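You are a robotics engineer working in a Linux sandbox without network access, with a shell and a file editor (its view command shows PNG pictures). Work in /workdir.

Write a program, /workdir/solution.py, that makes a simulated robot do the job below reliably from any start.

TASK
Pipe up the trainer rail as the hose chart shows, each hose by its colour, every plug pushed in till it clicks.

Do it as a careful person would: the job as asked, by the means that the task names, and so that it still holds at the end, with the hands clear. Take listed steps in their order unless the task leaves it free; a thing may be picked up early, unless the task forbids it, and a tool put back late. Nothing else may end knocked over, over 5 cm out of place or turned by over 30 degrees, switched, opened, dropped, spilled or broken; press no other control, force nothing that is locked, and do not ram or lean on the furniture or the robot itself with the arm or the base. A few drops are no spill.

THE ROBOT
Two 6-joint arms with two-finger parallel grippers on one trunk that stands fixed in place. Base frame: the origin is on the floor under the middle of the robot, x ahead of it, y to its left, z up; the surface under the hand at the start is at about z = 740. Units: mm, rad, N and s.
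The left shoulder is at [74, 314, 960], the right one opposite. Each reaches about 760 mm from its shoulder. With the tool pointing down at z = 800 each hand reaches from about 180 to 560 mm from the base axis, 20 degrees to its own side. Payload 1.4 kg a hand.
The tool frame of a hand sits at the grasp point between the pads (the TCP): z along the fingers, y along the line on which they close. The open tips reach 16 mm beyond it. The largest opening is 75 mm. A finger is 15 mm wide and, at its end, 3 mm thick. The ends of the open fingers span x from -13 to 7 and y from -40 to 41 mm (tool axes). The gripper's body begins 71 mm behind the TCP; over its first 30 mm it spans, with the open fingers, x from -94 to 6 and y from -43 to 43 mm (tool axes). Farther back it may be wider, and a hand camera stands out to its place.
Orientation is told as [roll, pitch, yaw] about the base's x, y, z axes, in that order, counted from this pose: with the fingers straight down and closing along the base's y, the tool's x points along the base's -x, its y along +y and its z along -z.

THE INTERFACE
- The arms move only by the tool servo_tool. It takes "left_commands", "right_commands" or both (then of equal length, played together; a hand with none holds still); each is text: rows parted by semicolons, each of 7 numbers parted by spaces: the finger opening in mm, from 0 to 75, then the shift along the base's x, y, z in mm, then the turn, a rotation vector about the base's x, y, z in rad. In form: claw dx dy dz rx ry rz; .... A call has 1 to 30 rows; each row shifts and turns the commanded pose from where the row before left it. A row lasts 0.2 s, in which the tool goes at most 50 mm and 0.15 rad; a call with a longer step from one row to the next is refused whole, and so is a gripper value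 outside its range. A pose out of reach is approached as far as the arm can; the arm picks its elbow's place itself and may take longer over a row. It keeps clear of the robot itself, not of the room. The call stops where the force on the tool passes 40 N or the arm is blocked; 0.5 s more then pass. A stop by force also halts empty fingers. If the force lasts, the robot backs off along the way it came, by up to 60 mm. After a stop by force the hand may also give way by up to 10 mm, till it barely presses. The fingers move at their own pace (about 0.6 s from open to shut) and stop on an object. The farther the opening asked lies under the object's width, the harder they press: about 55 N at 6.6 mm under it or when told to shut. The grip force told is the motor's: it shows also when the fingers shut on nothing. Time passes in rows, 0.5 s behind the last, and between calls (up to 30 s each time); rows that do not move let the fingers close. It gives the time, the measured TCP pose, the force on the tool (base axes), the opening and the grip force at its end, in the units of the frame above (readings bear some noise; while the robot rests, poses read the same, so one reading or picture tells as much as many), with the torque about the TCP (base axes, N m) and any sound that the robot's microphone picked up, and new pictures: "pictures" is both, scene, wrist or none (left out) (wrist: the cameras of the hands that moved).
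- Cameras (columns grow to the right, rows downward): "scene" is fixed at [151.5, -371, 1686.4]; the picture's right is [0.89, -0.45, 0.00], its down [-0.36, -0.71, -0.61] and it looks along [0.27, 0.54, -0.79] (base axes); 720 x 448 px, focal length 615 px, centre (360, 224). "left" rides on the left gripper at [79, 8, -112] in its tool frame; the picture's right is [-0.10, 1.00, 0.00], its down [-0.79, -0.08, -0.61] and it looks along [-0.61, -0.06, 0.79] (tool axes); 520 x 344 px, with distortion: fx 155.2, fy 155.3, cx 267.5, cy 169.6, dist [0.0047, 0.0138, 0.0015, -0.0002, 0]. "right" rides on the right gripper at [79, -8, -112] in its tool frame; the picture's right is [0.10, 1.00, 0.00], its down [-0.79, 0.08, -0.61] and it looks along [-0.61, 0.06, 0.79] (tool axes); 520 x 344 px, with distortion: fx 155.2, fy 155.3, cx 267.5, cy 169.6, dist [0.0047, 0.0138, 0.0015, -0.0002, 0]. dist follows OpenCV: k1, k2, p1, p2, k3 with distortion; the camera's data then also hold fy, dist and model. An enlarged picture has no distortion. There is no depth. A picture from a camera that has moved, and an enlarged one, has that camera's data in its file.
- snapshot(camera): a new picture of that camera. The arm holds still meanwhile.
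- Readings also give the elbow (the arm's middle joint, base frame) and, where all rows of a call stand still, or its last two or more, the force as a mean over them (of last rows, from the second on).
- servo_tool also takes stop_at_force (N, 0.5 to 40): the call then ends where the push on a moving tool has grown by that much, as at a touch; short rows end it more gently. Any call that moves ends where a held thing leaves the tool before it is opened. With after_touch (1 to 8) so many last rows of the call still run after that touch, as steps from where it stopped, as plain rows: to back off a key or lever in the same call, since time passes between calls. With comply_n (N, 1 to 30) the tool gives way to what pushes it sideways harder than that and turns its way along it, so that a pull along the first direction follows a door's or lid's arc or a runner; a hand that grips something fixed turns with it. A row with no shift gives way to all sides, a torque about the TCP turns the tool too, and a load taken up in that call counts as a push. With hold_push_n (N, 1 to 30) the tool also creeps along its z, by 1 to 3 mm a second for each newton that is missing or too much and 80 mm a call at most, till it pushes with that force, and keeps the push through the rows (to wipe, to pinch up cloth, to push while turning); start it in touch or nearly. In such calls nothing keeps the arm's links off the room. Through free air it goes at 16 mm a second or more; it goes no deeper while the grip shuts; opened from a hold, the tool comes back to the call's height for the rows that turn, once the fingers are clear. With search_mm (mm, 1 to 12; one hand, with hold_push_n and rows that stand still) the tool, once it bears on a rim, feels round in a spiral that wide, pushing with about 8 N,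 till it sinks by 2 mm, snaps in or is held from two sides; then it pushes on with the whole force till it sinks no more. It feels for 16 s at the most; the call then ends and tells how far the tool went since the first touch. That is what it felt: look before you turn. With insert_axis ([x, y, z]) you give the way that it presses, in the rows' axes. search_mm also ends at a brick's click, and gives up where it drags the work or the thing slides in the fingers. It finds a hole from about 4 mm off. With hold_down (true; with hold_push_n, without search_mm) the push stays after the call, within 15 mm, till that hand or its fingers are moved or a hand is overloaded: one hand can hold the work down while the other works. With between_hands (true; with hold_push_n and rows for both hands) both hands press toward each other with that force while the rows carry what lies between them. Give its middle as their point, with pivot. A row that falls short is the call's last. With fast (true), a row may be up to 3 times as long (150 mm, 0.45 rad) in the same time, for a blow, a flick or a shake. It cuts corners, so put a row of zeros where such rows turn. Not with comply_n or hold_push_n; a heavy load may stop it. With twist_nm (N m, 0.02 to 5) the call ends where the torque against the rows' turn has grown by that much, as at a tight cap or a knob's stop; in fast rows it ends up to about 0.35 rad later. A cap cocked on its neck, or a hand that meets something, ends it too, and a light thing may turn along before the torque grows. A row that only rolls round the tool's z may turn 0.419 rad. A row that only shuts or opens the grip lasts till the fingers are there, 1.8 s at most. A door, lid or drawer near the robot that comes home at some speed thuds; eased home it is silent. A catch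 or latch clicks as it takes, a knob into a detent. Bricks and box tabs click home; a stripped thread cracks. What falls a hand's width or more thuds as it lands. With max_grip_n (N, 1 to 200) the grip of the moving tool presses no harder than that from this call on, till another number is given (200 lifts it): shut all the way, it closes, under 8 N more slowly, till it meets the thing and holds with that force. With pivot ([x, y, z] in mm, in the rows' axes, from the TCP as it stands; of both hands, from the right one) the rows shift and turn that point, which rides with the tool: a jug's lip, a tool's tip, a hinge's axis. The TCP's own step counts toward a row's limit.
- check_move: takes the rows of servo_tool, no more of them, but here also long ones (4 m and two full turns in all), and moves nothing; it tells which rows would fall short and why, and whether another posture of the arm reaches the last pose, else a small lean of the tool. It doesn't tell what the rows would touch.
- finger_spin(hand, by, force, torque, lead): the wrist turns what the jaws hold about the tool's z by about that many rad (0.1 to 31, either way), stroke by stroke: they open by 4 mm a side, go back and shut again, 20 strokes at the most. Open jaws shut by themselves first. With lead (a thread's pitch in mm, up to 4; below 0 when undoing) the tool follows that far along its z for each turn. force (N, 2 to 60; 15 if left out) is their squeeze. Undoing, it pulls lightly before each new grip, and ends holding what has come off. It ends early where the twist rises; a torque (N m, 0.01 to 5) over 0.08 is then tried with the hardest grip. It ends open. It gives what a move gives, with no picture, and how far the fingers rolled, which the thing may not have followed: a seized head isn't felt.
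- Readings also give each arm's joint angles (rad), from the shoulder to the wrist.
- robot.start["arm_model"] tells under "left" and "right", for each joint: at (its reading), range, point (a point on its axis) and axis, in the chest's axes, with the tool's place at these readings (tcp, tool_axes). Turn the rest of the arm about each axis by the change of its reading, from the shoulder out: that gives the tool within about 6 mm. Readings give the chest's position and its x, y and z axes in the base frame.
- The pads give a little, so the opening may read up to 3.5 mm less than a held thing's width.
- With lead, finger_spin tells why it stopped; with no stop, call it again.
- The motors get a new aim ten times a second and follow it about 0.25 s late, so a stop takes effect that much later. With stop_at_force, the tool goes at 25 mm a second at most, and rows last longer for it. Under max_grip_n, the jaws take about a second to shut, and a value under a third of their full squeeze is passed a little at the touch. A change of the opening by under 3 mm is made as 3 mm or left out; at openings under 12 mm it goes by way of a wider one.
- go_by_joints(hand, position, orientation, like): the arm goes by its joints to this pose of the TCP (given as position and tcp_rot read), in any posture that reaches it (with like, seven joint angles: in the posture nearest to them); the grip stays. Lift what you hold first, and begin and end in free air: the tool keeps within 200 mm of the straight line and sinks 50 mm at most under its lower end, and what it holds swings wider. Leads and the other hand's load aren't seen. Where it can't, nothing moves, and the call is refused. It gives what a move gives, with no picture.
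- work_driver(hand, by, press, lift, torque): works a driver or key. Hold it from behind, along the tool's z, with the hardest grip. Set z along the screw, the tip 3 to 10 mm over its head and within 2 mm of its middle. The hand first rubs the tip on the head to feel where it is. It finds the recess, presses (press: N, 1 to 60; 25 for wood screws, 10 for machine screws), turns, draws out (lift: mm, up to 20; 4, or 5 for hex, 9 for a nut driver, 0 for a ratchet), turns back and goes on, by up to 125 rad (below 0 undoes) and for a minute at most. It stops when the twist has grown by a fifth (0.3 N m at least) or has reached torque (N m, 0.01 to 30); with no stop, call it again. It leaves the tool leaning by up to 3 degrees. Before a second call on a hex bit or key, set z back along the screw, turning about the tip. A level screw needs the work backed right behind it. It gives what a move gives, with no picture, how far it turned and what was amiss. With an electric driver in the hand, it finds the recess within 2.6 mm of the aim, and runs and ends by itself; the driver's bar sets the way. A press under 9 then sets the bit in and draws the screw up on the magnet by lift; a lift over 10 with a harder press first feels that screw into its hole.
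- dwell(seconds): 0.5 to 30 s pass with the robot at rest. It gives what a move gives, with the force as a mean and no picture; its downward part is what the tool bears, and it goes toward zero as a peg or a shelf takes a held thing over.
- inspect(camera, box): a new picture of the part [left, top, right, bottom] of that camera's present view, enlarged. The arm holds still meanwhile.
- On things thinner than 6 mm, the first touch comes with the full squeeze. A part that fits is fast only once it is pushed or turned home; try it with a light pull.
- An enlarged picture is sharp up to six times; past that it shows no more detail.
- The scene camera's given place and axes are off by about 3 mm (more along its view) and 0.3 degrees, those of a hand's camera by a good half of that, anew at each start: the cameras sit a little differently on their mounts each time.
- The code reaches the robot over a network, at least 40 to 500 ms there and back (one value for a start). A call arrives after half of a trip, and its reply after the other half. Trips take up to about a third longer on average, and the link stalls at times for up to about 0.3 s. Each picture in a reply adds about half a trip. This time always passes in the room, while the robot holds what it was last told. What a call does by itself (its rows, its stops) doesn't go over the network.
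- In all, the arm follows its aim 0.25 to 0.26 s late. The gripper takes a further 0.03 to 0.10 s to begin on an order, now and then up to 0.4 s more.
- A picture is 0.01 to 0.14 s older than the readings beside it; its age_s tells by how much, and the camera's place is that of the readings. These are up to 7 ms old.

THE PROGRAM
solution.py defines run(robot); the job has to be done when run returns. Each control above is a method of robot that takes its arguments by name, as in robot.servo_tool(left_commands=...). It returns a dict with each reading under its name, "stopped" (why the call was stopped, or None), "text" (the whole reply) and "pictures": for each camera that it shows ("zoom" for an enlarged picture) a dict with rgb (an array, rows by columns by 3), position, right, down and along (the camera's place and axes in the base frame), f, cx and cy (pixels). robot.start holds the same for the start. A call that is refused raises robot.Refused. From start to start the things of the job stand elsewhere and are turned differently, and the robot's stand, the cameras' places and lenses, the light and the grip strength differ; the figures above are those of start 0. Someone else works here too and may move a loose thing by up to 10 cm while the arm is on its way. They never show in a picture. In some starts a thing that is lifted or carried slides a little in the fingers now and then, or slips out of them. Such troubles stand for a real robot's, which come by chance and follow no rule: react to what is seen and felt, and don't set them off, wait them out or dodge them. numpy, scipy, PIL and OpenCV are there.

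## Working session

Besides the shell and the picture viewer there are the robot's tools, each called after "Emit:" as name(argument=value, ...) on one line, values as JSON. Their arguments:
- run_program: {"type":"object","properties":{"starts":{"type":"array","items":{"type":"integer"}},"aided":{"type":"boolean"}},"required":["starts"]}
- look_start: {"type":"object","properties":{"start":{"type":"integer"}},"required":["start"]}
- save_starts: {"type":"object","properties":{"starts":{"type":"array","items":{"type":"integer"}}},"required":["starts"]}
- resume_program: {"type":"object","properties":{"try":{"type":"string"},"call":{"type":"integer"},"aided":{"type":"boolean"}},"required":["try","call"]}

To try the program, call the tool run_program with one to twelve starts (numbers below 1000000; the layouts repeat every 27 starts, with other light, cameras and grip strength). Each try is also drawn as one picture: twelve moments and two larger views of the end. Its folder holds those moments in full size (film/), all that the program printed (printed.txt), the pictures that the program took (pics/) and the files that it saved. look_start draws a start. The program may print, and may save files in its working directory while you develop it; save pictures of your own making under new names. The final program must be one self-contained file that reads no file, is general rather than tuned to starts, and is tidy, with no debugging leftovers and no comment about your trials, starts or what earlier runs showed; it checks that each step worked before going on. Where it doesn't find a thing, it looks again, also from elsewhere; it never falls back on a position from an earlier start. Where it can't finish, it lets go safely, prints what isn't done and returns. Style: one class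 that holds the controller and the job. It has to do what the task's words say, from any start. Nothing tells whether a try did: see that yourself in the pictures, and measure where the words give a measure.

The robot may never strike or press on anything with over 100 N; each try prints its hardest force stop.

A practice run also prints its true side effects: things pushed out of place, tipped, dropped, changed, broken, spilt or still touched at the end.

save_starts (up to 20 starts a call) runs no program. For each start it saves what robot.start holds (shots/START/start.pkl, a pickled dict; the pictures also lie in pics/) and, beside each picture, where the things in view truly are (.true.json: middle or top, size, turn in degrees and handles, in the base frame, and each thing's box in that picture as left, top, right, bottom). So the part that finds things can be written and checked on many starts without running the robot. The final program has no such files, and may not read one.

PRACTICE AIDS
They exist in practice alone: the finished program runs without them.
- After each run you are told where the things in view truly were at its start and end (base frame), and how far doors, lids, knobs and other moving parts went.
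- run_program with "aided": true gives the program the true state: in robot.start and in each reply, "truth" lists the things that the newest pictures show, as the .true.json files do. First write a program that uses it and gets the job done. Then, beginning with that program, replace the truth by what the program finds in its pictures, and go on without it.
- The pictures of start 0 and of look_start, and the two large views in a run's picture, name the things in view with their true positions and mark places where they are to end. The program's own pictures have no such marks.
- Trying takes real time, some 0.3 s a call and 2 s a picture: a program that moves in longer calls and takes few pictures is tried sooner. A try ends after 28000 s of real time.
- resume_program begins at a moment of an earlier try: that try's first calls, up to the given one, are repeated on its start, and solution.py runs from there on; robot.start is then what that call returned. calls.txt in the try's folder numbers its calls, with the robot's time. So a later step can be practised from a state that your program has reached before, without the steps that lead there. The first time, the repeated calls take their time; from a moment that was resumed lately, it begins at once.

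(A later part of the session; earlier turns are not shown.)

```bash
cd /workdir; wc dev/sol.py; sed -n 1,420p dev/sol.py
```

```text
 1099  6972 56350 dev/sol.py
"""Pipe up the trainer rail as its hose chart shows.

Everything is reckoned in the rail's frame: the origin lies on the table under the mouth of the
supply port, X points into the ports, Y to the left and Z up. Lengths are in mm, angles in rad.
A plug's frame sits in the middle of its coloured body, with X toward its tip.
"""
import itertools

import cv2
import numpy as np
from scipy.spatial.transform import Rotation

X, Y, Z = np.eye(3)
DOWN = np.diag([-1.0, 1.0, -1.0])
HANDS = ("left", "right")
JOINTS = [0, 1, 3, 4, 5, 6]
STIFFNESS = np.array([80.0, 80, 80, 10, 10, 10])
JOINT_MARGIN = np.array([0.1, 0.1, 0.4, 0.08, 0.35, 0.08])

# The hose chart, from left to right: port, its place along the rail, colour of its hose.
CHART = (("supply OUT", 0, "red"), ("valve P", -100, "red"), ("valve A", -150, "blue"),
         ("valve B", -200, "yellow"), ("throttle 1 IN", -280, "blue"), ("throttle 1 OUT", -330, "green"),
         ("throttle 2 IN", -400, "yellow"), ("throttle 2 OUT", -450, "black"),
         ("cylinder REAR", -530, "green"), ("cylinder FRONT", -650, "black"))
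COLOURS = ("red", "blue", "yellow", "green", "black")
TABLE_Z, PORT_Z = 740.0, 42.0
PORTS = np.array([[0.0, y, PORT_Z] for _, y, _ in CHART])

# The part of the table on which hoses may lie, mapped by the millimetre, and the places from which it is seen.
MAP_X, MAP_Y = np.mgrid[45:-260:-1.0, 250:-885:-1.0]
STATIONS = np.arange(140.0, -800, -150)
VIEWPOINTS = ((-185, 0, 165, 0.15), (-160, 45, 150, 0.1), (-200, -45, 130, 0.2))

PLUG_RADIUS, PLUG_TIP = 7.6, 32.0
ENTERED, LATCHED, HOME = 4.0, 12.3, 15.0
HOSE_SPAN = 270.0
CARRY_Z, SAFE_Z, HOVER = 68.0, 115.0, 45.0
OPEN, AJAR, SHUT = 75.0, 27.0, 0.0
TRUNK_RADIUS = 130.0
PITCHES = (0.5, 0.62, 0.38, 0.72)
PUSHES = ((21, 0), (21, 3), (22, 0), (23, 0), (23, 4))
EASY, MAX_PECKS, MAX_JOBS = 30.0, 18, 60

# Poses of the left hand (x, y, z in the base frame, yaw, pitch) from which it learns its errors.
CALIBRATION = ((330, 150, 950, 0, 0.5), (360, 60, 900, -0.4, 0.35), (370, 330, 880, -0.5, 0.5),
               (380, 150, 860, 0.4, 0.6), (340, 100, 900, 0, 0.4), (350, 230, 920, -0.3, 0.5), (320, 50, 870, 0.2, 0.5))

# What is unknown of an arm, as standard deviations: joint offsets, tilt and shift of its foot,
# sag under gravity, shift and turn of its camera, and the play that changes from move to move.
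ARM_SD = np.r_[[0.03] * 6, [0.012] * 2, [1.0] * 3, [0.002, 0.002, 0.008, 0.008], [1.5] * 3, [0.003] * 3, [0.003] * 6]
PLAY = slice(21, 27)


# ---------------------------------------------------------------- geometry

def turn(vector):
    return cv2.Rodrigues(np.asarray(vector, float))[0]


def pose(rotation=np.eye(3), position=(0, 0, 0)):
    out = np.eye(4)
    out[:3, :3], out[:3, 3] = rotation, position
    return out


def about(vector, point):
    rotation = turn(vector)
    return pose(rotation, point - rotation @ point)


def apply(frame, points):
    return np.asarray(points, float) @ frame[:3, :3].T + frame[:3, 3]


def shifted(frame, offset):
    return pose(position=offset) @ frame


def gap_between(a, b):
    """The shift and the turn that take frame a to frame b."""
    return np.r_[b[:3, 3] - a[:3, 3], Rotation.from_matrix(b[:3, :3] @ a[:3, :3].T).as_rotvec()]


def stepped(frame, step):
    return pose(turn(step[3:]) @ frame[:3, :3], frame[:3, 3] + step[:3])


def unit(vector):
    return vector / np.maximum(np.linalg.norm(vector, axis=-1, keepdims=True), 1e-9)


def squared_up(axes):
    """The rotation nearest to these three rounded axes."""
    u, _, vt = np.linalg.svd(np.array(axes, float).T)
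    return u @ vt


def heading(frame):
    return np.arctan2(frame[1, 0], frame[0, 0])


def wrapped(angle):
    return (angle + np.pi) % (2 * np.pi) - np.pi


def lying(x, y, yaw):
    return pose(turn(Z * yaw), (x, y, PLUG_RADIUS))


def in_port(port, depth_in, aside=(0, 0)):
    """The frame of a plug whose tip is that deep in a port."""
    return pose(position=PORTS[port] + (depth_in - PLUG_TIP, *aside))


def hand_turn(yaw, pitch):
    """A hand that points down, leans forward by pitch and faces along yaw."""
    return turn(Z * yaw) @ turn(-Y * pitch) @ DOWN


def grasp_pose(plug, pitch, along=0.0, backward=False):
    """The hand with its pads on the sides of a plug and its fingertips level with the plug's underside."""
    yaw = heading(plug) + np.pi * backward
    ahead, below = np.cos(pitch) + 11 * np.sin(pitch), 16 * np.cos(pitch) + 5 * np.sin(pitch) - PLUG_RADIUS
    return pose(hand_turn(yaw, pitch), apply(plug, X * along) + turn(Z * yaw) @ (-ahead, 0, below))


def carry_path(start, end, draw_back=0.0):
    """A plug's way: low out from under what covers it and away from the rail, then up, across and down."""
    free = shifted(start, 6 * Z - draw_back * start[:3, 0])
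    free = shifted(free, X * min(0, -65 - free[0, 3]))
    over = shifted(end, X * min(0, -70 - end[0, 3]))
    return [free] + [shifted(frame, Z * (CARRY_Z - frame[2, 3])) for frame in (free, over)] + [end]


def on_table(points):
    """Whether these points lie over the mapped table and not over the rail."""
    x, y = points[..., 0], points[..., 1]
    return ((x > MAP_X.min()) & (x < np.where((y > 75) | (y < -745), MAP_X.max(), -5))
            & (y > MAP_Y.min()) & (y < MAP_Y.max()))


def map_cells(points):
    cells = np.round([MAP_X[0, 0], MAP_Y[0, 0]] - points[..., :2]).astype(int)
    return np.clip(cells, 0, np.array(MAP_X.shape) - 1)


def shadow_of(port, place):
    """How much a plug in this port and its hose would be in the way of a plug lying at this place."""
    aside = abs(place[1] - PORTS[port, 1])
    return float(np.interp(place[0], (-135, -70), (0, 1)) * np.interp(aside, (24, 36), (1, 0)))


def finger_points(opening, side):
    """Points all over one finger, in the tool's frame."""
    points = []
    for z in np.linspace(16, -62, 14):
        front = np.interp(z, (-62, -56, -32, 16), (-90, -90, -45, -6))
        thick = np.interp(z, (-58, 0, 16), (28, 7, 3))
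        for x in np.linspace(5, front, 2 + int((5 - front) / 9)):
            points += [(x, side * opening / 2, z), (x, side * (opening / 2 + thick), z)]
    return np.array(points)


CAMERA_CORNERS = np.array(list(itertools.product((70, 102), (-22, 0, 22), (-138, -106))), float)


# ---------------------------------------------------------------- pictures

def project(view, points):
    local = (np.asarray(points, float) - view["pose"][:3, 3]) @ view["pose"][:3, :3]
    return local[..., :2] / np.maximum(local[..., 2:], 1.0) * view["f"] + view["centre"]


def depth(view, points):
    return (np.asarray(points, float) - view["pose"][:3, 3]) @ view["pose"][:3, 2]


def on_level(view, pixels, z):
    """Where the rays through these pixels meet the level z."""
    rays = np.c_[(pixels - view["centre"]) / view["f"], np.ones(len(pixels))] @ view["pose"][:3, :3].T
    return view["pose"][:3, 3] + rays * (z - view["pose"][2, 3]) / np.minimum(rays[:, 2:], -1e-3)


def sample(image, pixels):
    grid = (pixels.reshape(len(pixels), -1, 2) - 0.5).astype(np.float32)
    values = cv2.remap(image, grid[..., 0], grid[..., 1], cv2.INTER_LINEAR)
    return values.reshape(pixels.shape[:-1] + image.shape[2:])


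def in_picture(view, pixels, margin=4):
    return (pixels > margin).all(-1) & (pixels < np.array(view["rgb"].shape[1::-1]) - margin).all(-1)


def paint_out(view, points):
    """Mark the outline of these points as hiding what lies behind it."""
    hull = cv2.convexHull(np.clip(project(view, points), -5000, 5000).astype(np.float32))
    cv2.fillConvexPoly(view["hidden"], np.round(hull).astype(np.int32), 1.0)


def strongest(strength, offsets, span):
    """For each probe across an edge: the index of its best peak, and that peak's place."""
    best = np.clip((strength * np.exp(-0.5 * (offsets / span) ** 2)).argmax(1), 1, len(offsets) - 2)
    before, peak, after = (strength[np.arange(len(best)), best + k] for k in (-1, 0, 1))
    fine = np.clip(0.5 * (before - after) / np.minimum(before - 2 * peak + after, -1e-6), -1, 1)
    return best, offsets[best] + 0.5 * fine, (peak >= before) & (peak >= after)


def edge_slopes(view, points, across):
    """Pixels by which each point moves across its edge, for a mm along each axis."""
    local = (points - view["pose"][:3, 3]) @ view["pose"][:3, :3]
    slope = np.c_[across, -(across * local[:, :2]).sum(1) / local[:, 2]] / local[:, 2:]
    return view["f"] * slope @ view["pose"][:3, :3].T


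# ---------------------------------------------------------------- the rail in a picture

def rail_edges():
    """Points on the rail's light-to-dark edges (holes, labels, feet), the way to the dark side, and the edges' run."""
    points, normals, tangents = [], [], []

    def line(a, b, normal, step):
        a, b = np.array(a, float), np.array(b, float)
        count = max(2, int(np.linalg.norm(b - a) / step))
        for s in (np.arange(count) + 0.5) / count:
            points.append(a + s * (b - a))
            normals.append(normal)
            tangents.append(unit(b - a))

    for y in PORTS[:, 1]:
        for angle in np.arange(18) * np.pi / 9:
            out = np.array([0, np.cos(angle), np.sin(angle)])
            points.append(Y * y + 4.07 * out)
            normals.append(-out)
            tangents.append(np.cross(X, out))
        for s in (1, -1):
            line([14.25, y - 15, 21.9 + 6.6 * s], [14.25, y + 15, 21.9 + 6.6 * s], Z * s, 4)
            line([14.25, y + 17.1 * s, 17], [14.25, y + 17.1 * s, 27], Y * s, 2.5)
    for y, half in ((0, 30.1), (-150, 45.1), (-305, 42.1), (-425, 42.1)):
        for s in (1, -1):
            line([28.7 + 8.1 * s, y - half + 2, 33.15], [28.7 + 8.1 * s, y + half - 2, 33.15], X * s, 6)
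            line([22.5, y + half * s, 33.15], [34.5, y + half * s, 33.15], Y * s, 3)
    for y, half in ((0, 30), (-150, 74), (-305, 43), (-425, 43), (-530, 17), (-650, 17)):
        line([15.7, y - half, -26.85], [15.7, y + half, -26.85], Z, 6)
    return np.array(points) + Z * PORT_Z, np.array(normals), np.array(tangents)


EDGE_POINTS, EDGE_NORMALS, EDGE_TANGENTS = rail_edges()


def match_edges(view, reach):
    """Rail edges in view: their points, the pixels where they are seen, and the way across them."""
    pixels, far = project(view, EDGE_POINTS), depth(view, EDGE_POINTS)
    seen = (far > 30) & (far < 600) & in_picture(view, pixels, 6) & (sample(view["hidden"], pixels) == 0)
    if not seen.any():
        return np.zeros((0, 3)), np.zeros((0, 2)), np.zeros((0, 2))
    points, pixels = EDGE_POINTS[seen], pixels[seen]
    along = unit(project(view, points + EDGE_TANGENTS[seen]) - pixels)
    across = along[:, ::-1] * [-1, 1]
    across *= np.sign(((project(view, points + EDGE_NORMALS[seen]) - pixels) * across).sum(1))[:, None]
    span = reach * view["f"] / np.median(far[seen]) + 1.5
    offsets = np.arange(-span, span + 0.01, 0.5)
    probes = pixels[:, None] + offsets[None, :, None] * across[:, None]
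    level = sum(sample(view["grey"], probes + s * along[:, None]) for s in (-1, 0, 1)) / 3
    fall = level[:, :-4] - level[:, 4:]
    best, shift, peaked = strongest(fall, offsets[2:-2], span)
    rows = np.arange(len(best))
    good = peaked & (fall[rows, best] > 10) & (level[rows, best] > 55)
    return points[good], (pixels + shift[:, None] * across)[good], across[good]


def find_rings(view):
    """Pixels that look like a port: a dark hole in a light ring."""
    ys, zs = np.meshgrid(np.arange(250.0, -900, -1), np.arange(130.0, -40, -1))
    plane = np.stack([0 * ys, ys, zs], -1)
    flat = sample(view["grey"], project(view, plane))
    radius = np.hypot(*np.mgrid[-7:8, -7:8])
    match = cv2.matchTemplate(flat, np.clip(radius - 3.5, 0, 1).astype(np.float32), cv2.TM_CCOEFF_NORMED,
                              mask=(radius < 7.3).astype(np.float32))
    match = np.nan_to_num(match, posinf=0, neginf=0)
    contrast = (cv2.dilate(flat, np.ones((11, 11))) - cv2.erode(flat, np.ones((5, 5))))[7:-7, 7:-7]
    match[(contrast < 45) | (match > 1)] = 0
    return project(view, plane[7:-7, 7:-7][(match > 0.75) & (match == cv2.dilate(match, np.ones((9, 9))))])


def match_rings(view, _reach):
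    rings = view["rings"]
    points = PORTS[np.linalg.norm(rings[:, None] - project(view, PORTS), axis=2).argmin(1)]
    return np.repeat(points, 2, 0), np.repeat(rings, 2, 0), np.tile(np.eye(2), (len(rings), 1))


def fit_camera(views, start, match, spread, rounds):
    """Move the views' common camera till the matched rail points fall on their pixels."""
    camera, weight = start, np.linalg.inv(spread)
    for reach in rounds:
        matches = [match(dict(view, pose=camera), reach) for view in views]
        for _ in range(4):
            rows, misses = [], []
            for view, (points, pixels, across) in zip(views, matches):
                view = dict(view, pose=camera)
                slope = edge_slopes(view, points, across)
                rows.append(np.c_[-slope, np.cross(slope, points - camera[:3, 3])])
                misses.append(((pixels - project(view, points)) * across).sum(1))
            rows, misses = np.vstack(rows), np.concatenate(misses)
            trust = ((1 + (misses / (0.7 * reach)) ** 2) * (0.5 + 0.3 * reach)) ** -2
            information = rows.T @ (rows * trust[:, None])
            pull = rows.T @ (trust * misses) - weight @ gap_between(start, camera)
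            camera = stepped(camera, np.linalg.solve(information + weight, pull))
    return camera, information, misses


def guess_camera(views, spread):
    """Camera poses under which the rings in view are ports, the likeliest first."""
    start, scored = views[0]["pose"], []
    views = [dict(view, rings=find_rings(view)) for view in views]
    spots = np.vstack([on_level(view, view["rings"], PORT_Z) for view in views])
    for spot in spots[np.argsort(np.linalg.norm(spots - [0, start[1, 3], PORT_Z], axis=1))[:3]]:
        for port in PORTS[np.abs(PORTS[:, 1] - spot[1]) < 3 * np.sqrt(spread[1, 1]) + 40]:
            camera, _, misses = fit_camera(views, shifted(start, port - spot), match_rings, spread, (16, 8, 4, 2))
            scored.append(((np.hypot(*misses.reshape(-1, 2).T) < 2).sum(), camera))
    return [camera for count, camera in sorted(scored, key=lambda entry: -entry[0])[:4] if count >= 3]


# ---------------------------------------------------------------- plugs in a picture

def turned_part(sides, *sections):
    """Corners of a prism round the X axis, from (x, half width) pairs."""
    angles = (np.arange(sides) + 0.5) * 2 * np.pi / sides
    ring = np.stack([0 * angles, np.cos(angles), np.sin(angles)], 1) / np.cos(np.pi / sides)
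    return np.vstack([X * x + half * ring for x, half in sections])


# Ferrule, body, nut and stem; only the body has the hose's colour.
PLUG_PARTS = ((turned_part(20, (-20, 4.2), (-12, 5.2)), False),
              (turned_part(8, (-12, 6.5), (-10, PLUG_RADIUS), (12, PLUG_RADIUS)), True),
              (turned_part(8, (12, PLUG_RADIUS), (17, PLUG_RADIUS)), False),
              (turned_part(20, (17, 3.5), (30.7, 3.5), (PLUG_TIP, 2.4)), False))

# Spots on and round a lying plug: on its body, on its metal nose, beside it, on its ferrule, on its hose.
PLUG_SPOTS = ([(x, y, 7.6 - 0.4 * abs(y)) for x in (-8, -4, 0, 4, 8) for y in (-5, 0, 5)],
              [(16, 0, 7.6), (16, -4, 6), (16, 4, 6), (22, 0, 3.5), (27, 0, 2)],
              [(x, y, 0) for x in (-6, 0, 6) for y in (-13, 13)],
              [(-16, 0, 4.7)],
              [(-24, 0, 2), (-28, 0, 1), (-32, 0, 0)])


def tint(view, colour):
    """How well each pixel has a hose's colour, from 0 to 1, with the table top as the white balance."""
    if colour not in view["tints"]:
        light = np.log((view["soft"] + 8) / (view["table"] + 8))
        red, blue = light[..., 0] - light[..., 1], light[..., 2] - light[..., 1]
        dark = 1.5 * np.clip(blue, 0, 0.3) - light[..., :2].max(-1)
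        margins = {"red": lambda: (red - 0.42) / 0.15,
                   "green": lambda: np.minimum((-red - 0.4) / 0.12, (0.3 - blue) / 0.15),
                   "blue": lambda: (blue - 0.5) / 0.12,
                   "yellow": lambda: np.minimum((-blue - 0.45) / 0.12, (0.35 - np.abs(red)) / 0.1),
                   "black": lambda: np.minimum((dark - 0.86) / 0.13, (0.42 - np.hypot(red, blue)) / 0.08)}
        view["tints"][colour] = (0.5 + 0.5 * np.tanh(margins[colour]())).astype(np.float32)
    return view["tints"][colour]


def table_colour(view):
    """The colour of the bare table in this view; None if too little of it shows."""
    points = np.stack([MAP_X, MAP_Y, 0 * MAP_X], -1)[::4, ::4].reshape(-1, 3)
    pixels = project(view, points[on_table(points) & (points[:, 0] > -235) & (depth(view, points) > 30)])
    pixels = pixels[in_picture(view, pixels)]
    if len(pixels) < 60:
        return None
    colours = sample(view["soft"], pixels)
    level = colours.min(1)
    return np.median(colours[level >= np.percentile(level, 45)], 0)


def hose_map(view, points):
    """For each point of the table, the index of the colour that lies on it, or -1."""
    pixels = project(view, points)
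    tints = np.array([sample(tint(view, colour), pixels) for colour in COLOURS])
    return np.where((tints.max(0) > 0.5) & (sample(view["hidden"], pixels) == 0) & on_table(points), tints.argmax(0), -1)


def likeness(view, colour, rotations, places):
    """How much the picture looks like a plug, from 0 to 1, for each pair of rotation and place."""
    plain = tint(view, colour)
    width = 1 + 2 * int(2 * view["f"] / max(np.median(depth(view, places)), 50))
    shares = []
    for spots, image in zip(PLUG_SPOTS, [plain] * 4 + [cv2.dilate(plain, np.ones((width, width)))]):
        points = np.einsum("rij,sj->rsi", rotations, np.array(spots, float))[:, None] + places[None, :, None]
        shares.append(sample(image, project(view, points)).mean(-1))
    body, nose, beside, ferrule, hose = shares
    return body * (1 - nose) * (1 - 0.6 * beside) * (1 - 0.3 * ferrule) * (0.5 + 0.5 * hose)


def find_plugs(view, colour):
    """The plugs of a colour that lie on the table in this view, as (likeness, frame), the best first."""
    thickness = cv2.distanceTransform((tint(view, colour) > 0.5).astype(np.uint8), cv2.DIST_L2, 5)
    rows, columns = np.nonzero((thickness > 2) & (thickness == cv2.dilate(thickness, np.ones((5, 5)))))
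    spots = on_level(view, np.c_[columns, rows] + 0.5, PLUG_RADIUS)
    radius = thickness[rows, columns] * depth(view, spots) / view["f"]
    plausible = (radius > 4.4) & (radius < 16) & on_table(spots) & (view["hidden"][rows, columns] == 0)
    rotations = np.array([turn(Z * yaw) for yaw in np.arange(36) * np.pi / 18])
    nearby = np.array([(x, y, 0.0) for x in range(-8, 9, 2) for y in range(-8, 9, 2)])
    found, tried = [], []
    for spot in spots[plausible][np.argsort(-radius[plausible])]:
        if all(np.linalg.norm(spot - other) > 6 for other in tried) and len(tried) < 40:
            tried.append(spot)
            scores = likeness(view, colour, rotations, spot + nearby)
            r, p = np.unravel_index(scores.argmax(), scores.shape)
            found.append((scores[r, p], pose(rotations[r], spot + nearby[p])))
    return apart([entry for entry in found if entry[0] > 0.4], lambda entry: entry)


def apart(entries, score_and_frame):
    """The best-scoring entries of those whose frames nearly coincide."""
    kept = []
    for entry in sorted(entries, key=lambda entry: -score_and_frame(entry)[0]):
        place = score_and_frame(entry)[1][:3, 3]
        if all(np.linalg.norm(place - score_and_frame(other)[1][:3, 3]) > 14 for other in kept):
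            kept.append(entry)
    return kept
```

```bash
cd /workdir; cat dev/tail.py; cat dev/mk.sh; cat dev/ed.py; ls dev runs
```

```text
import pickle, time, copy, os, traceback
np.set_printoptions(suppress=True, linewidth=200)
R1 = lambda a, n=1: np.round(a, n).tolist()
def place(F): return '(%.0f %.0f %.0f a%.0f)' % (*F[:3, 3], np.degrees(heading(F)))
_refit, _fitcam = refit_plug, fit_camera
LAST = {}
def refit_plug(*a, **k):
    r = _refit(*a, **k); LAST['fit'] = r; return r
def fit_camera(*a, **k):
    r = _fitcam(*a, **k); LAST['cam'] = r; return r
class Counter:
    def __init__(s, robot): s.r = robot; s.n = 0; s.start = robot.start; s.Refused = robot.Refused
    def __getattr__(s, k):
        f = getattr(s.r, k)
        def g(**kw):
            s.n += 1; return f(**kw)
        return g
class Dev(HoseFitter):
    SKIP = ('robot', 'views', 'states', 'lens', 'arms', 'reading', 'logf', 'tag')
    def __init__(self, robot, resume=None):
        robot = Counter(robot); self.views = []; self.states = []; self.logf = open('log.txt', 'w'); self.tag = ''
        if resume:
            D = pickle.load(open('/workdir/runs/%s/views.pkl' % resume, 'rb'))
            st = min(D['states'], key=lambda s: abs(s['reading']['clock'] - robot.start['clock']))
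            self.__dict__.update(D['fixed']); self.__dict__.update(st); self.robot = robot; robot.n = st['calls']
        else: super().__init__(robot)
    def note(self, *w, loud=False):
        line = ' '.join(map(str, ('[%d %.0fs]' % (self.robot.n, self.reading['clock']),) + w))
        print(line, file=self.logf, flush=True)
        if loud: print(line)
    def save(self):
        st = copy.deepcopy({k: v for k, v in self.__dict__.items() if k not in self.SKIP}); st['litter'] = st['litter'].astype(np.int8)
        st['reading'] = {k: v for k, v in self.reading.items() if k not in ('pictures', 'arm_model')}; st['calls'] = self.robot.n
        self.states.append(st)
    def dump(self):
        pickle.dump(dict(states=self.states, fixed=dict(lens=self.lens, arms=self.arms), views=self.views), open('views.pkl', 'wb'))
    def servo(self, steps):
        ok = super().servo(steps); r = self.reading
        lag = gap_between(self.aim[self.hand], self.read_tool(self.hand))[:3]
        if not ok or r.get('heard') or np.linalg.norm(lag) > 9:
            extra = [l[:170] for l in r['text'].split('\n') if not l.startswith(('left_', 'right_', 'chest', 'clock', 'left joints', 'right joints', 'stops so far'))]
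            self.note('  servo', self.tag, 'lag', R1(lag, 0), 'F', r[self.hand + '_wrist_force'], extra)
        return ok
    def look(self, point, width):
        v = super().look(point, width)
        self.last = len(self.views)
        self.views.append(dict(call=self.robot.n, tag=self.tag, hand=self.hand, tool=self.tool(), gap=self.reading[self.hand + '_finger_gap'], filled=set(self.filled), held=copy.deepcopy(self.held),
                               png=cv2.imencode('.png', v['rgb'].astype(np.uint8))[1], **{k: v[k] for k in ('pose', 'f', 'centre', 'table', 'read')}))
        return v
    def register(self, views, search=False):
        a = views[0]['pose']; ok = super().register(views, search); m = LAST['cam'][2]; d = gap_between(a, views[0]['pose'])
        for k, v in enumerate(views): self.views[k - len(views)]['pose'] = v['pose']
        self.reg = 'reg%s %d/%d d%.1f' % ('' if ok else ' FAIL', (np.abs(m) < .6).sum(), len(m), np.linalg.norm(d[:3]))
        if search: self.note(self.hand, self.reg)
        return ok
    def survey(self, viewpoint):
        self.save(); self.note('--- state', len(self.states) - 1); self.tag = 'survey'; super().survey(viewpoint)
    def next_job(self, plugs):
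        t = time.process_time(); job = super().next_job(plugs); self.save()
        self.note('plugs', ' '.join('%s%s%.2f' % (p['colour'][:3], place(p['frame']), p['score']) for p in plugs), 'missing', 10 - len(self.filled) - len(plugs))
        if job: self.note('JOB', job['plug']['colour'], place(job['plug']['frame']), job['hand'], 'P', job['pitch'], 'along', job['along'], 'back' * job['backward'], '->', job['port'] if 'port' in job else place(job['spot']), 'cost %.0f' % job['cost'], 'cpu %.1f' % (time.process_time() - t))
        else: self.note('NO JOB')
        return job
    def pick(self, job):
        self.tag = 'pick'; ok = super().pick(job)
        self.note('  pick', ok, self.reg, 'gap', self.reading[self.hand + '_finger_gap'], 'tool', place(self.tool()), 'pad', self.held and R1(apply(np.linalg.inv(self.held['frame']), (-1, 0, 11))))
        return ok
    def carry(self, *a):
        self.tag = 'carry'; ok = super().carry(*a)
        if not ok: self.note('  carry FAILED gap', self.reading[self.hand + '_finger_gap'])
        return ok
    def watch(self, port):
        self.tag = 'watch'; tip = super().watch(port); G = self.held['frame']; self.views[-2]['plug'] = LAST['fit'][0]
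        self.note('  watch', None if tip is None else R1(tip), 'share %.2f' % LAST['fit'][1], self.reg, 'pad', R1(apply(np.linalg.inv(G), (-1, 0, 11))), 'P %.2f' % np.arctan2(G[2, 0], -G[0, 0]), 'trim', R1(self.trim))
        return tip
    def peck(self, port): self.tag = 'peck'; super().peck(port)
    def push(self, port, *a):
        self.tag = 'push'; ok = super().push(port, *a); self.note('  push', a, ok, 'tip', R1(apply(self.tool() @ self.held['frame'], PLUG_TIP * X) - PORTS[port])); return ok
    def depth_in(self, port):
        self.tag = 'depth'; d = super().depth_in(port); self.views[-2]['plug'] = LAST['fit'][0]; self.note('  depth', port, d and round(d, 1), 'share %.2f' % LAST['fit'][1], self.reg); return d
    def do(self, job, plugs):
        n = len(self.setbacks); super().do(job, plugs)
        if len(self.setbacks) > n: self.note('  SETBACK')
def run(robot):
    s = Dev(robot, RESUME)
    try:
        if RESUME: s.pipe_up(); s.park()
        else: s.run()
    except Exception: print(traceback.format_exc()[-1500:])
    finally:
        s.note('filled', len(s.filled), 'setbacks', len(s.setbacks), 'shifts', len(s.shifts), 'sounds', s.sounds, 'cpu %.0f' % time.process_time(), loud=True); s.dump()
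#!/bin/bash
cd /workdir; { cat dev/sol.py dev/tail.py; if [ -n "$1" ]; then echo "RESUME='$1'"; else echo "RESUME=None"; fi; [ -n "$2" ] && echo "$2"; } > solution.py; python3 -m py_compile solution.py
import re
class Ed:
    def __init__(s,f='/workdir/dev/sol.py'): s.f=f; s.t=open(f).read()
    def rep(s,a,b):
        assert s.t.count(a)==1,(s.t.count(a),a); s.t=s.t.replace(a,b)
    def fn(s,name,new):
        """replace a function or method by name"""
        m=re.search(r'(?m)^( *)(@staticmethod\n *)?def %s\('%name,s.t); assert m,name
        ind=len(m[1]); rest=s.t[m.end():]
        e=re.search(r'\n\n+(?= {0,%d}\S)'%ind,rest)
        end=m.end()+(e.start() if e else len(rest))
        if new.strip(): s.t=s.t[:m.start()]+new.strip('\n').rstrip()+s.t[end:]
        else: s.t=s.t[:m.start()]+s.t[end:].lstrip('\n')
    def save(s): open(s.f,'w').write(s.t)
dev:
__pycache__
ba1.pkl
ba1.py
ba2.py
ba3.py
blk1.py
blk2.py
cal1.pkl
cal1.py
cal2.py
core0.py
cs1.py
det1.py
devtail.py
ed.py
exp1.py
exp10.py
exp2.py
exp3.py
exp4.py
exp5.py
exp6.py
exp7.py
exp8.py
exp9.py
geo.py
k1.py
lag1.py
lay1.py
m.png
m2.png
mk.sh
mont.py
pc1.py
pc2.py
plug0.py
rails.pkl
rails.py
rect.py
sb.py
sheet0.png
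sheet1.png
sheet2.png
sheet3.png
sheet4.png
sol.py
sol_head_old.py
st.py
sv1.py
tail.py
trk.py
vw.py

runs:
003_start4
004_start4
005_start31
005_start58
006_start4
007_start4
008_start4
009_start4
010_start4
011_start4
012_start4
013_start4
014_start4
015_start4
016_start4
017_start4
018_start4
019_start4
020_start0
020_start15
020_start17
020_start3
021_start4
022_start0
022_start11
022_start15
022_start17
022_start3
022_start4
023_start11
024_start11
```

```bash
cd /workdir; sed -n 420,800p dev/sol.py
```

```text
def body_border(view, plug):
    """Points on the border of a plug's coloured body as the camera sees it, and the way out of the colour."""
    eye = apply(np.linalg.inv(plug), view["pose"][:3, 3])[0]
    scale = view["f"] / max(depth(view, plug[:3, 3]), 30)
    shapes, points, normals = [], [], []
    for corners, coloured in sorted(PLUG_PARTS, key=lambda p: -abs(np.clip(eye, p[0][0, 0], p[0][-1, 0]) - eye)):
        pixels = project(view, apply(plug, corners))
        hull = cv2.convexHull(pixels.astype(np.float32), returnPoints=False)[:, 0]
        corners, pixels = corners[hull], pixels[hull]
        sides = np.roll(pixels, -1, 0) - pixels
        lengths = np.linalg.norm(sides, axis=1)
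        starts = np.r_[0, np.cumsum(lengths)]
        marks = np.linspace(0, starts[-1], int(np.clip(starts[-1] / scale, 8, 150)), endpoint=False)
        side = np.minimum(np.searchsorted(starts, marks, "right") - 1, len(sides) - 1)
        share = ((marks - starts[side]) / np.maximum(lengths[side], 1e-9))[:, None]
        points.append(corners[side] * (1 - share) + np.roll(corners, -1, 0)[side] * share)
        normals.append(unit(sides[side])[:, ::-1] * [1, -1])
        shapes.append((pixels, sides, coloured))
    points, normals = np.vstack(points), np.vstack(normals)
    pixels, colours = project(view, apply(plug, points)), []
    for offset in (-0.6, -0.05, 0.05, 0.6):
        colours.append(np.zeros(len(points), bool))
        for corners, sides, coloured in shapes:
            to = (pixels + offset * scale * normals)[:, None] - corners
            colours[-1][(sides[:, 0] * to[..., 1] - sides[:, 1] * to[..., 0] >= 0).all(1)] = coloured
    keep = (colours[0] == colours[1]) & (colours[1] != colours[2]) & (colours[2] == colours[3])
    return points[keep], (normals * np.where(colours[1], 1, -1)[:, None])[keep]


def fit_plug(view, colour, start, spread, rounds, held=False):
    """Move a plug's frame till its body's border fits the picture. Also gives the share of the border that fits."""
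    plug, weight = start, np.linalg.inv(spread)
    for reach in rounds:
        points, across = body_border(view, plug)
        usable = (points[:, 0] < -8) | ((points[:, 0] > 11.9) & (np.abs(points[:, 1]) < 6)) | (not held)
        points, across = points[usable], across[usable]
        if len(points) < 10:
            return start, 0.0
        pixels = project(view, apply(plug, points))
        scale = view["f"] / max(depth(view, plug[:3, 3]), 30)
        span = reach * scale + 3
        offsets = np.arange(-span, span + 0.01, 0.5)
        probes = pixels[:, None] + offsets[None, :, None] * across[:, None]
        rgb, coloured = sample(view["soft"], probes), sample(tint(view, colour), probes)
        fall = coloured[:, :-6] - coloured[:, 6:]
        strength = np.linalg.norm(rgb[:, 2:-4] - rgb[:, 4:-2], axis=2) * np.clip(fall, 0, 0.2)
        best, shift, _ = strongest(strength, offsets[3:-3], span)
        seen = (fall[np.arange(len(best)), best] > 0.2) & in_picture(view, pixels)
        pixels = pixels + shift[:, None] * across
        for _ in range(3):
            placed = apply(plug, points)
            slope = edge_slopes(view, placed, across) / scale
            rows = np.c_[slope, np.cross(placed - plug[:3, 3], slope)]
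            misses = ((pixels - project(view, placed)) * across).sum(1) / scale
            trust = seen * ((1 + (misses / (0.7 * reach)) ** 2) * (0.1 + 0.3 * reach)) ** -2
            pull = rows.T @ (trust * misses) - weight @ gap_between(start, plug)
            plug = stepped(plug, np.linalg.solve(rows.T @ (rows * trust[:, None]) + weight, pull))
    return plug, float(np.mean(seen & (np.abs(misses) < 0.25 + 0.5 / scale)))


def refit_plug(view, colour, frame, sd, starts, held=False):
    """The best fit near a frame, tried from several starts; sd and starts are in that frame's axes.

    A held plug shows too little of its border to tell its distance, so it is only moved across the line of sight.
    """
    local = dict(view, pose=np.linalg.inv(frame) @ view["pose"])
    spread = np.diag(np.square(sd))
    if held:
        sight = np.r_[unit(local["pose"][:3, 3]), 0, 0, 0]
        spread = np.linalg.inv(np.linalg.inv(spread) + 400 * np.outer(sight, sight))
    fits = [fit_plug(local, colour, start, spread, (2, 1, 0.5, 0.4), held) for start in starts]
    plug, share = max(fits, key=lambda fit: fit[1])
    return frame @ plug, share


def lying_plugs(view, colour):
    """The plugs of a colour on the table in this view, fitted, as dicts with a score from 0 to 1."""
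    plugs = []
    for alike, frame in find_plugs(view, colour)[:6]:
        frame, share = refit_plug(view, colour, frame, (3, 3, 1.5, 0.05, 0.08, 0.2), [np.eye(4)])
        if alike * share > 0.27:
            plugs.append(dict(colour=colour, frame=frame, score=alike * share))
    return plugs


class HoseFitter:
    """The controller of the two arms, and the job. One hand works at a time while the other is parked."""

    def __init__(self, robot):
        self.robot, self.reading, self.sounds = robot, robot.start, ""
        self.chest = np.array(robot.start["chest position"], float)
        self.arms = robot.start["arm_model"]
        self.lens = {hand: robot.start["pictures"][hand] for hand in HANDS}
        self.mount = {hand: np.linalg.inv(self.read_tool(hand)) @ self.read_camera(self.lens[hand]) for hand in HANDS}
        self.aim = {hand: self.read_tool(hand) for hand in HANDS}
        self.hand, self.claw, self.trim = HANDS[0], OPEN, np.zeros(3)
        self.table_colour = {hand: np.array([150.0, 145, 100]) for hand in HANDS}

        # The rail's place and turn in the base frame and both arms' errors, with their covariance.
        self.errors = np.r_[520.0, 370.0, TABLE_Z, 0.0, np.zeros(2 * len(ARM_SD))]
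        self.doubt = np.diag(np.r_[50.0, 150.0, 1.5, 0.05, ARM_SD, ARM_SD] ** 2)

        self.held = None
        self.filled = set()
        self.sightings = {}
        self.litter = np.full(MAP_X.shape, -1)
        self.setbacks, self.shifts = [], []

    # ------------------------------------------------------------ where the hands are

    def read_tool(self, hand):
        rotation = Rotation.from_euler("xyz", self.reading[hand + "_tcp_rot"]).as_matrix()
        return pose(rotation @ DOWN, self.reading[hand + "_position"])

    @staticmethod
    def read_camera(picture):
        return pose(squared_up([picture["right"], picture["down"], picture["along"]]), picture["position"])

    def joints(self):
        return np.array(self.reading[self.hand + "_joint angles"])[JOINTS]

    def chain(self, hand, angles):
        """The tool's pose at these joint angles, and each joint's axis and a point on it."""
        arm, frame, axes, points = self.arms[hand], pose(position=self.chest), [], []
        for j, angle in zip(JOINTS, angles):
            axis, point = np.array(arm["axis"][j]), np.array(arm["point"][j])
            axes.append(frame[:3, :3] @ axis)
            points.append(apply(frame, point))
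            frame = frame @ about(axis * (angle - arm["at"][j]), point)
        return frame @ pose(squared_up(arm["tool_axes"]), arm["tcp"]), np.array(axes), np.array(points)

    @staticmethod
    def share(hand):
        """Which of the errors belong to this arm."""
        return 4 + len(ARM_SD) * HANDS.index(hand) + np.arange(len(ARM_SD))

    def rail(self, errors=None):
        errors = self.errors if errors is None else errors
        return pose(turn(Z * errors[3]), errors[:3])

    def correction(self, hand, angles, errors=None):
        """The transform from a pose as the arm reads it to the true pose in the rail's frame."""
        own = (self.errors if errors is None else errors)[self.share(hand)]
        tool, axes, points = self.chain(hand, angles)
        masses = (((points[1] + points[2]) / 2, 2, 1.2), ((points[2] + points[3]) / 2, 3, 1.0),
                  (points[4], 4, 0.4), (points[5] + 40 * tool[:3, 2], 6, 0.8))
        load = np.zeros(6)
        for centre, count, mass in masses:
            lever = centre - points[:count]
            load[:count] += 0.00981 * mass * (lever[:, 0] * axes[:count, 1] - lever[:, 1] * axes[:count, 0])
        bent = self.chain(hand, angles + own[:6] + own[PLAY] + load * np.r_[0, own[11:15], 0])[0]
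        foot = shifted(about(np.r_[own[6:8], 0], points[0]), own[8:11])
        return np.linalg.inv(self.rail(errors)) @ foot @ bent @ np.linalg.inv(tool)

    def tool(self):
        return self.correction(self.hand, self.joints()) @ self.read_tool(self.hand)

    def camera(self, read, errors=None):
        own = (self.errors if errors is None else errors)[self.share(self.hand)]
        return self.correction(self.hand, self.joints(), errors) @ read @ pose(turn(own[18:21]), own[15:18])

    def solve(self, hand, target):
        """The joint angles and the reading at which the tool truly is at target, and whether it gets there."""
        low, high = np.array(self.arms[hand]["range"])[JOINTS].T
        angles = np.array([0, 0.5, 1.7, 0.5, 1.57, 0])
        for _ in range(3):
            wanted = np.linalg.inv(self.correction(hand, angles)) @ target
            for _ in range(15):
                tool, axes, points = self.chain(hand, angles)
                miss = gap_between(tool, wanted) * [1, 1, 1, 200, 200, 200]
                if np.linalg.norm(miss) < 0.3:
                    break
                slopes = np.c_[np.cross(axes, tool[:3, 3] - points), 200 * axes].T
                step = np.linalg.solve(slopes.T @ slopes + 25 * np.eye(6), slopes.T @ miss)
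                angles = np.clip(angles + step / max(1, np.abs(step).max() / 0.4),
                                 low + JOINT_MARGIN, high - JOINT_MARGIN)
        return angles, wanted, np.linalg.norm(miss) < 1

    def is_clear(self, tool):
        """Whether a hand at this pose keeps off the rail, the plugs in it, the table and the trunk."""
        camera = apply(tool, CAMERA_CORNERS)
        points = np.vstack([camera] + [apply(tool, finger_points(AJAR, side)) for side in (1, -1)])
        x, y, z = points.T
        hits = (x > 3) & (z < 18) & (y < 74) & (y > -744)
        hits |= (x > 10) & (z < 79) & (y < 40) & (y > -700)
        for port, place in enumerate(PORTS):
            hits |= (x > (-42 if port in self.filled else -3)) & (np.hypot(y - place[1], z - PORT_Z) < 11.5)
        from_trunk = np.linalg.norm(apply(self.rail(), camera)[:, :2], axis=1)
        return not hits.any() and camera[:, 2].min() > 15 and from_trunk.min() > TRUNK_RADIUS

    def can_take(self, hand, *tools):
        return all(map(self.is_clear, tools)) and all(self.solve(hand, tool)[2] for tool in tools)

    # ------------------------------------------------------------ motion

    def servo(self, steps):
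        """Play these rows; False if the arm was stopped or fell short."""
        hand = self.hand
        rows = "; ".join(" ".join("%.5f" % value for value in (self.claw, *step)) for step in steps)
        self.reading = self.robot.servo_tool(**{hand + "_commands": rows})
        self.sounds += str(self.reading.get("heard", ""))
        arrived = not self.reading["stopped"] and "out of reach" not in self.reading["text"]
        for step in steps:
            self.aim[hand] = stepped(self.aim[hand], step)
        if not arrived:
            self.aim[hand] = self.read_tool(hand)
        play = self.share(hand)[PLAY]
        kept = 0.9 * np.exp(-np.abs(np.array(steps)[:, :3]).sum() / 60)
        self.errors[play] *= kept
        self.doubt[play] *= kept
        self.doubt[:, play] *= kept
        self.doubt[play, play] += (1 - kept ** 2) * ARM_SD[PLAY] ** 2
        return arrived

    def rows_through(self, aims, pace):
        """Rows of at most pace mm through these commanded poses."""
        steps = []
        for here, there in zip(aims, aims[1:]):
            whole = gap_between(here, there)
            count = 1 + int(max(np.linalg.norm(whole[:3]) / pace, np.linalg.norm(whole[3:]) / min(0.14, pace / 200)))
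            steps += [whole / count] * count
        return steps

    def aim_for(self, target):
        return shifted(self.solve(self.hand, target)[1], self.trim)

    def move(self, *targets, pace=40.0):
        steps = self.rows_through([self.aim[self.hand], *map(self.aim_for, targets)], pace)
        steps[-1:] = [0.7 * steps[-1], 0.3 * steps[-1]]
        return all(self.servo(steps[first:first + 30]) for first in range(0, len(steps), 30))

    def arrive(self, target):
        """In free air: take the hand's resting pose for the commanded one where they differ, and make up the rest."""
        resting = self.read_tool(self.hand)
        if np.linalg.norm(gap_between(resting, self.aim[self.hand]) * [1, 1, 1, 120, 120, 120]) < 4:
            return True
        self.aim[self.hand] = resting
        return self.move(target)

    def travel(self, target):
        """Take the empty hand to a target, high over the hoses unless it is near."""
        here, self.trim = self.tool(), np.zeros(3)
        far = np.linalg.norm(gap_between(here, target)[:3]) > 25
        high = [shifted(frame, Z * (SAFE_Z - frame[2, 3])) for frame in (here, target) if far and frame[2, 3] < SAFE_Z - 5]
        return self.move(*high, target) and self.arrive(target)

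    def grip(self, opening):
        self.claw = opening
        self.servo([np.zeros(6)])
        return self.reading[self.hand + "_finger_gap"]

    def in_base(self, x, y, z, yaw, pitch):
        """A pose given in the base frame for the left hand, mirrored for the right one."""
        side = 1 if self.hand == "left" else -1
        return np.linalg.inv(self.rail()) @ pose(hand_turn(yaw * side, pitch), (x, y * side, z))

    def park(self):
        self.claw = OPEN
        self.travel(self.in_base(300, 470, 960, 0.3, 0.3))

    def use(self, hand):
        if hand != self.hand:
            self.park()
            self.hand = hand

    # ------------------------------------------------------------ seeing

    def look(self, point, width):
        """An enlarged picture of the hand's camera round a point, with the camera's true pose."""
        lens = self.lens[self.hand]
        size = np.array(lens["rgb"].shape[1::-1])
        wide = dict(pose=self.camera(self.read_tool(self.hand) @ self.mount[self.hand]), f=lens["f"],
                    centre=np.array([lens["cx"], lens["cy"]]))
        half = size * width / size[0] / 2
        middle = np.clip(project(wide, point), half, size - half)
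        reply = self.robot.inspect(camera=self.hand, box=[int(round(v)) for v in (*(middle - half), *(middle + half))])
        self.sounds += str(reply.get("heard", ""))
        picture = reply["pictures"]["zoom"]
        rgb, read = np.asarray(picture["rgb"], np.float32), self.read_camera(picture)
        soft = cv2.GaussianBlur(rgb, (0, 0), 0.7)
        view = dict(rgb=rgb, soft=soft, grey=soft[..., :2].mean(2), read=read, pose=self.camera(read), f=picture["f"],
                    centre=np.array([picture["cx"], picture["cy"]]), hidden=np.zeros(rgb.shape[:2], np.float32), tints={})
        tool = self.tool()
        for side in (1, -1):
            paint_out(view, apply(tool, finger_points(self.reading[self.hand + "_finger_gap"], side)))
        for plug in [in_port(port, HOME) for port in self.filled] + ([tool @ self.held["frame"]] if self.held else []):
            if depth(view, plug[:3, 3]) > 60:
                for corners, _ in PLUG_PARTS:
                    paint_out(view, apply(plug, corners * [1, 1.2, 1.2]))
        bare = table_colour(view)
        if bare is not None:
            self.table_colour[self.hand] = bare
        view["table"] = self.table_colour[self.hand]
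        return view

    def camera_slopes(self, read):
        """How the camera's true pose changes with each of the errors."""
        here, slopes = self.camera(read), np.zeros((6, len(self.errors)))
        for k in (*range(4), *self.share(self.hand)):
            nudged = self.errors.copy()
            nudged[k] += 1e-4
            slopes[:, k] = gap_between(here, self.camera(read, nudged)) / 1e-4
        return slopes

    def learn(self, read, seen, information):
        """Update the errors from a camera pose that the rail's picture gave (an iterated Kalman step)."""
        noise = np.linalg.inv(information + 1e-6 * np.eye(6)) + np.diag([0.15] * 3 + [0.0005] * 3) ** 2
        before = self.errors.copy()
        for _ in range(2):
            slopes = self.camera_slopes(read)
            gain = self.doubt @ slopes.T @ np.linalg.inv(slopes @ self.doubt @ slopes.T + noise)
            self.errors = before + gain @ (gap_between(self.camera(read), seen) + slopes @ (self.errors - before))
        self.doubt = self.doubt - gain @ slopes @ self.doubt
        self.doubt = (self.doubt + self.doubt.T) / 2

    def register(self, views, search=False):
        """Fit the camera to the rail in views taken from one place, and learn from it."""
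        read, start = views[0]["read"], views[0]["pose"]
        slopes = self.camera_slopes(read)
        spread = slopes @ self.doubt @ slopes.T + np.diag([0.5] * 3 + [0.002] * 3) ** 2
        guesses = [start] + (guess_camera(views, spread) if search else [])
        fits = [fit_camera(views, guess, match_edges, spread, (3, 2, 1.2, 0.8, 0.8)) for guess in guesses]
        seen, information, misses = max(fits, key=lambda fit: (np.abs(fit[2]) < 0.6).sum())
        found = (np.abs(misses) < 0.6).sum() > max(60 if search else 20, 0.65 * len(misses))
        if found:
            self.learn(read, seen, information)
            for view in views:
                view["pose"] = self.camera(view["read"])
        return found

    def calibrate(self):
        """Find the rail and learn this arm's errors by looking at it from several poses."""
        found = 0
        for stand in CALIBRATION:
            self.travel(self.in_base(*stand))
            middle = np.clip(self.tool()[1, 3], -500, -150)
            found += self.register([self.look([0, middle + aside, 50], 170) for aside in (-170, 170)], search=True)
            if found == 4:
                break
        return found >= 2

    def survey(self, viewpoint):
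        """Look at each stretch of the table that may have changed, for plugs and for where hoses lie."""
        x, aside, z, pitch = viewpoint
        for station in STATIONS[::1 if self.hand == "left" else -1]:
            stand = pose(hand_turn(0, pitch), (x, station + aside, z))
            hands = [] if station in self.sightings else [hand for hand in HANDS if self.solve(hand, stand)[2]]
            if not hands:
                continue
            self.use(self.hand if self.hand in hands else hands[0])
            self.claw = OPEN
            self.travel(stand)
            view = self.look([-140, station, 0], 260)
            self.register([view])
            self.sightings[station] = [plug for colour in COLOURS for plug in lying_plugs(view, colour)
                                       if abs(plug["frame"][1, 3] - station) < 125]
            strip = np.abs(MAP_Y[0, :, None] - STATIONS).argmin(1) == list(STATIONS).index(station)
            self.litter[:, strip] = hose_map(view, np.stack([MAP_X, MAP_Y, 0 * MAP_X + 4], -1)[:, strip])

    def forget(self, *ys):
        """Drop what is known of the table between these places along the rail."""
        for station in STATIONS[(STATIONS > min(ys) - 75) & (STATIONS < max(ys) + 75)]:
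            self.sightings.pop(station, None)

    def open_ports(self, colour):
        return [port for port, (_, _, wanted) in enumerate(CHART) if wanted == colour and port not in self.filled]

    def loose_plugs(self):
        """For each colour, as many of its best sightings as it has ports to fill."""
        plugs = []
        for colour in COLOURS:
            seen = [plug for found in self.sightings.values() for plug in found if plug["colour"] == colour]
            plugs += apart(seen, lambda plug: (plug["score"], plug["frame"]))[:len(self.open_ports(colour))]
        return plugs

    def depth_in(self, port):
        """How deep a plug of the right colour sits in this port, seen from where the hand is; None if there is none."""
        views = [self.look(PORTS[port] - 15 * X, width) for width in (110, 260)]
        self.register(views)
        starts = [pose(position=-back * X) for back in (0, 4, 8, 12)]
```

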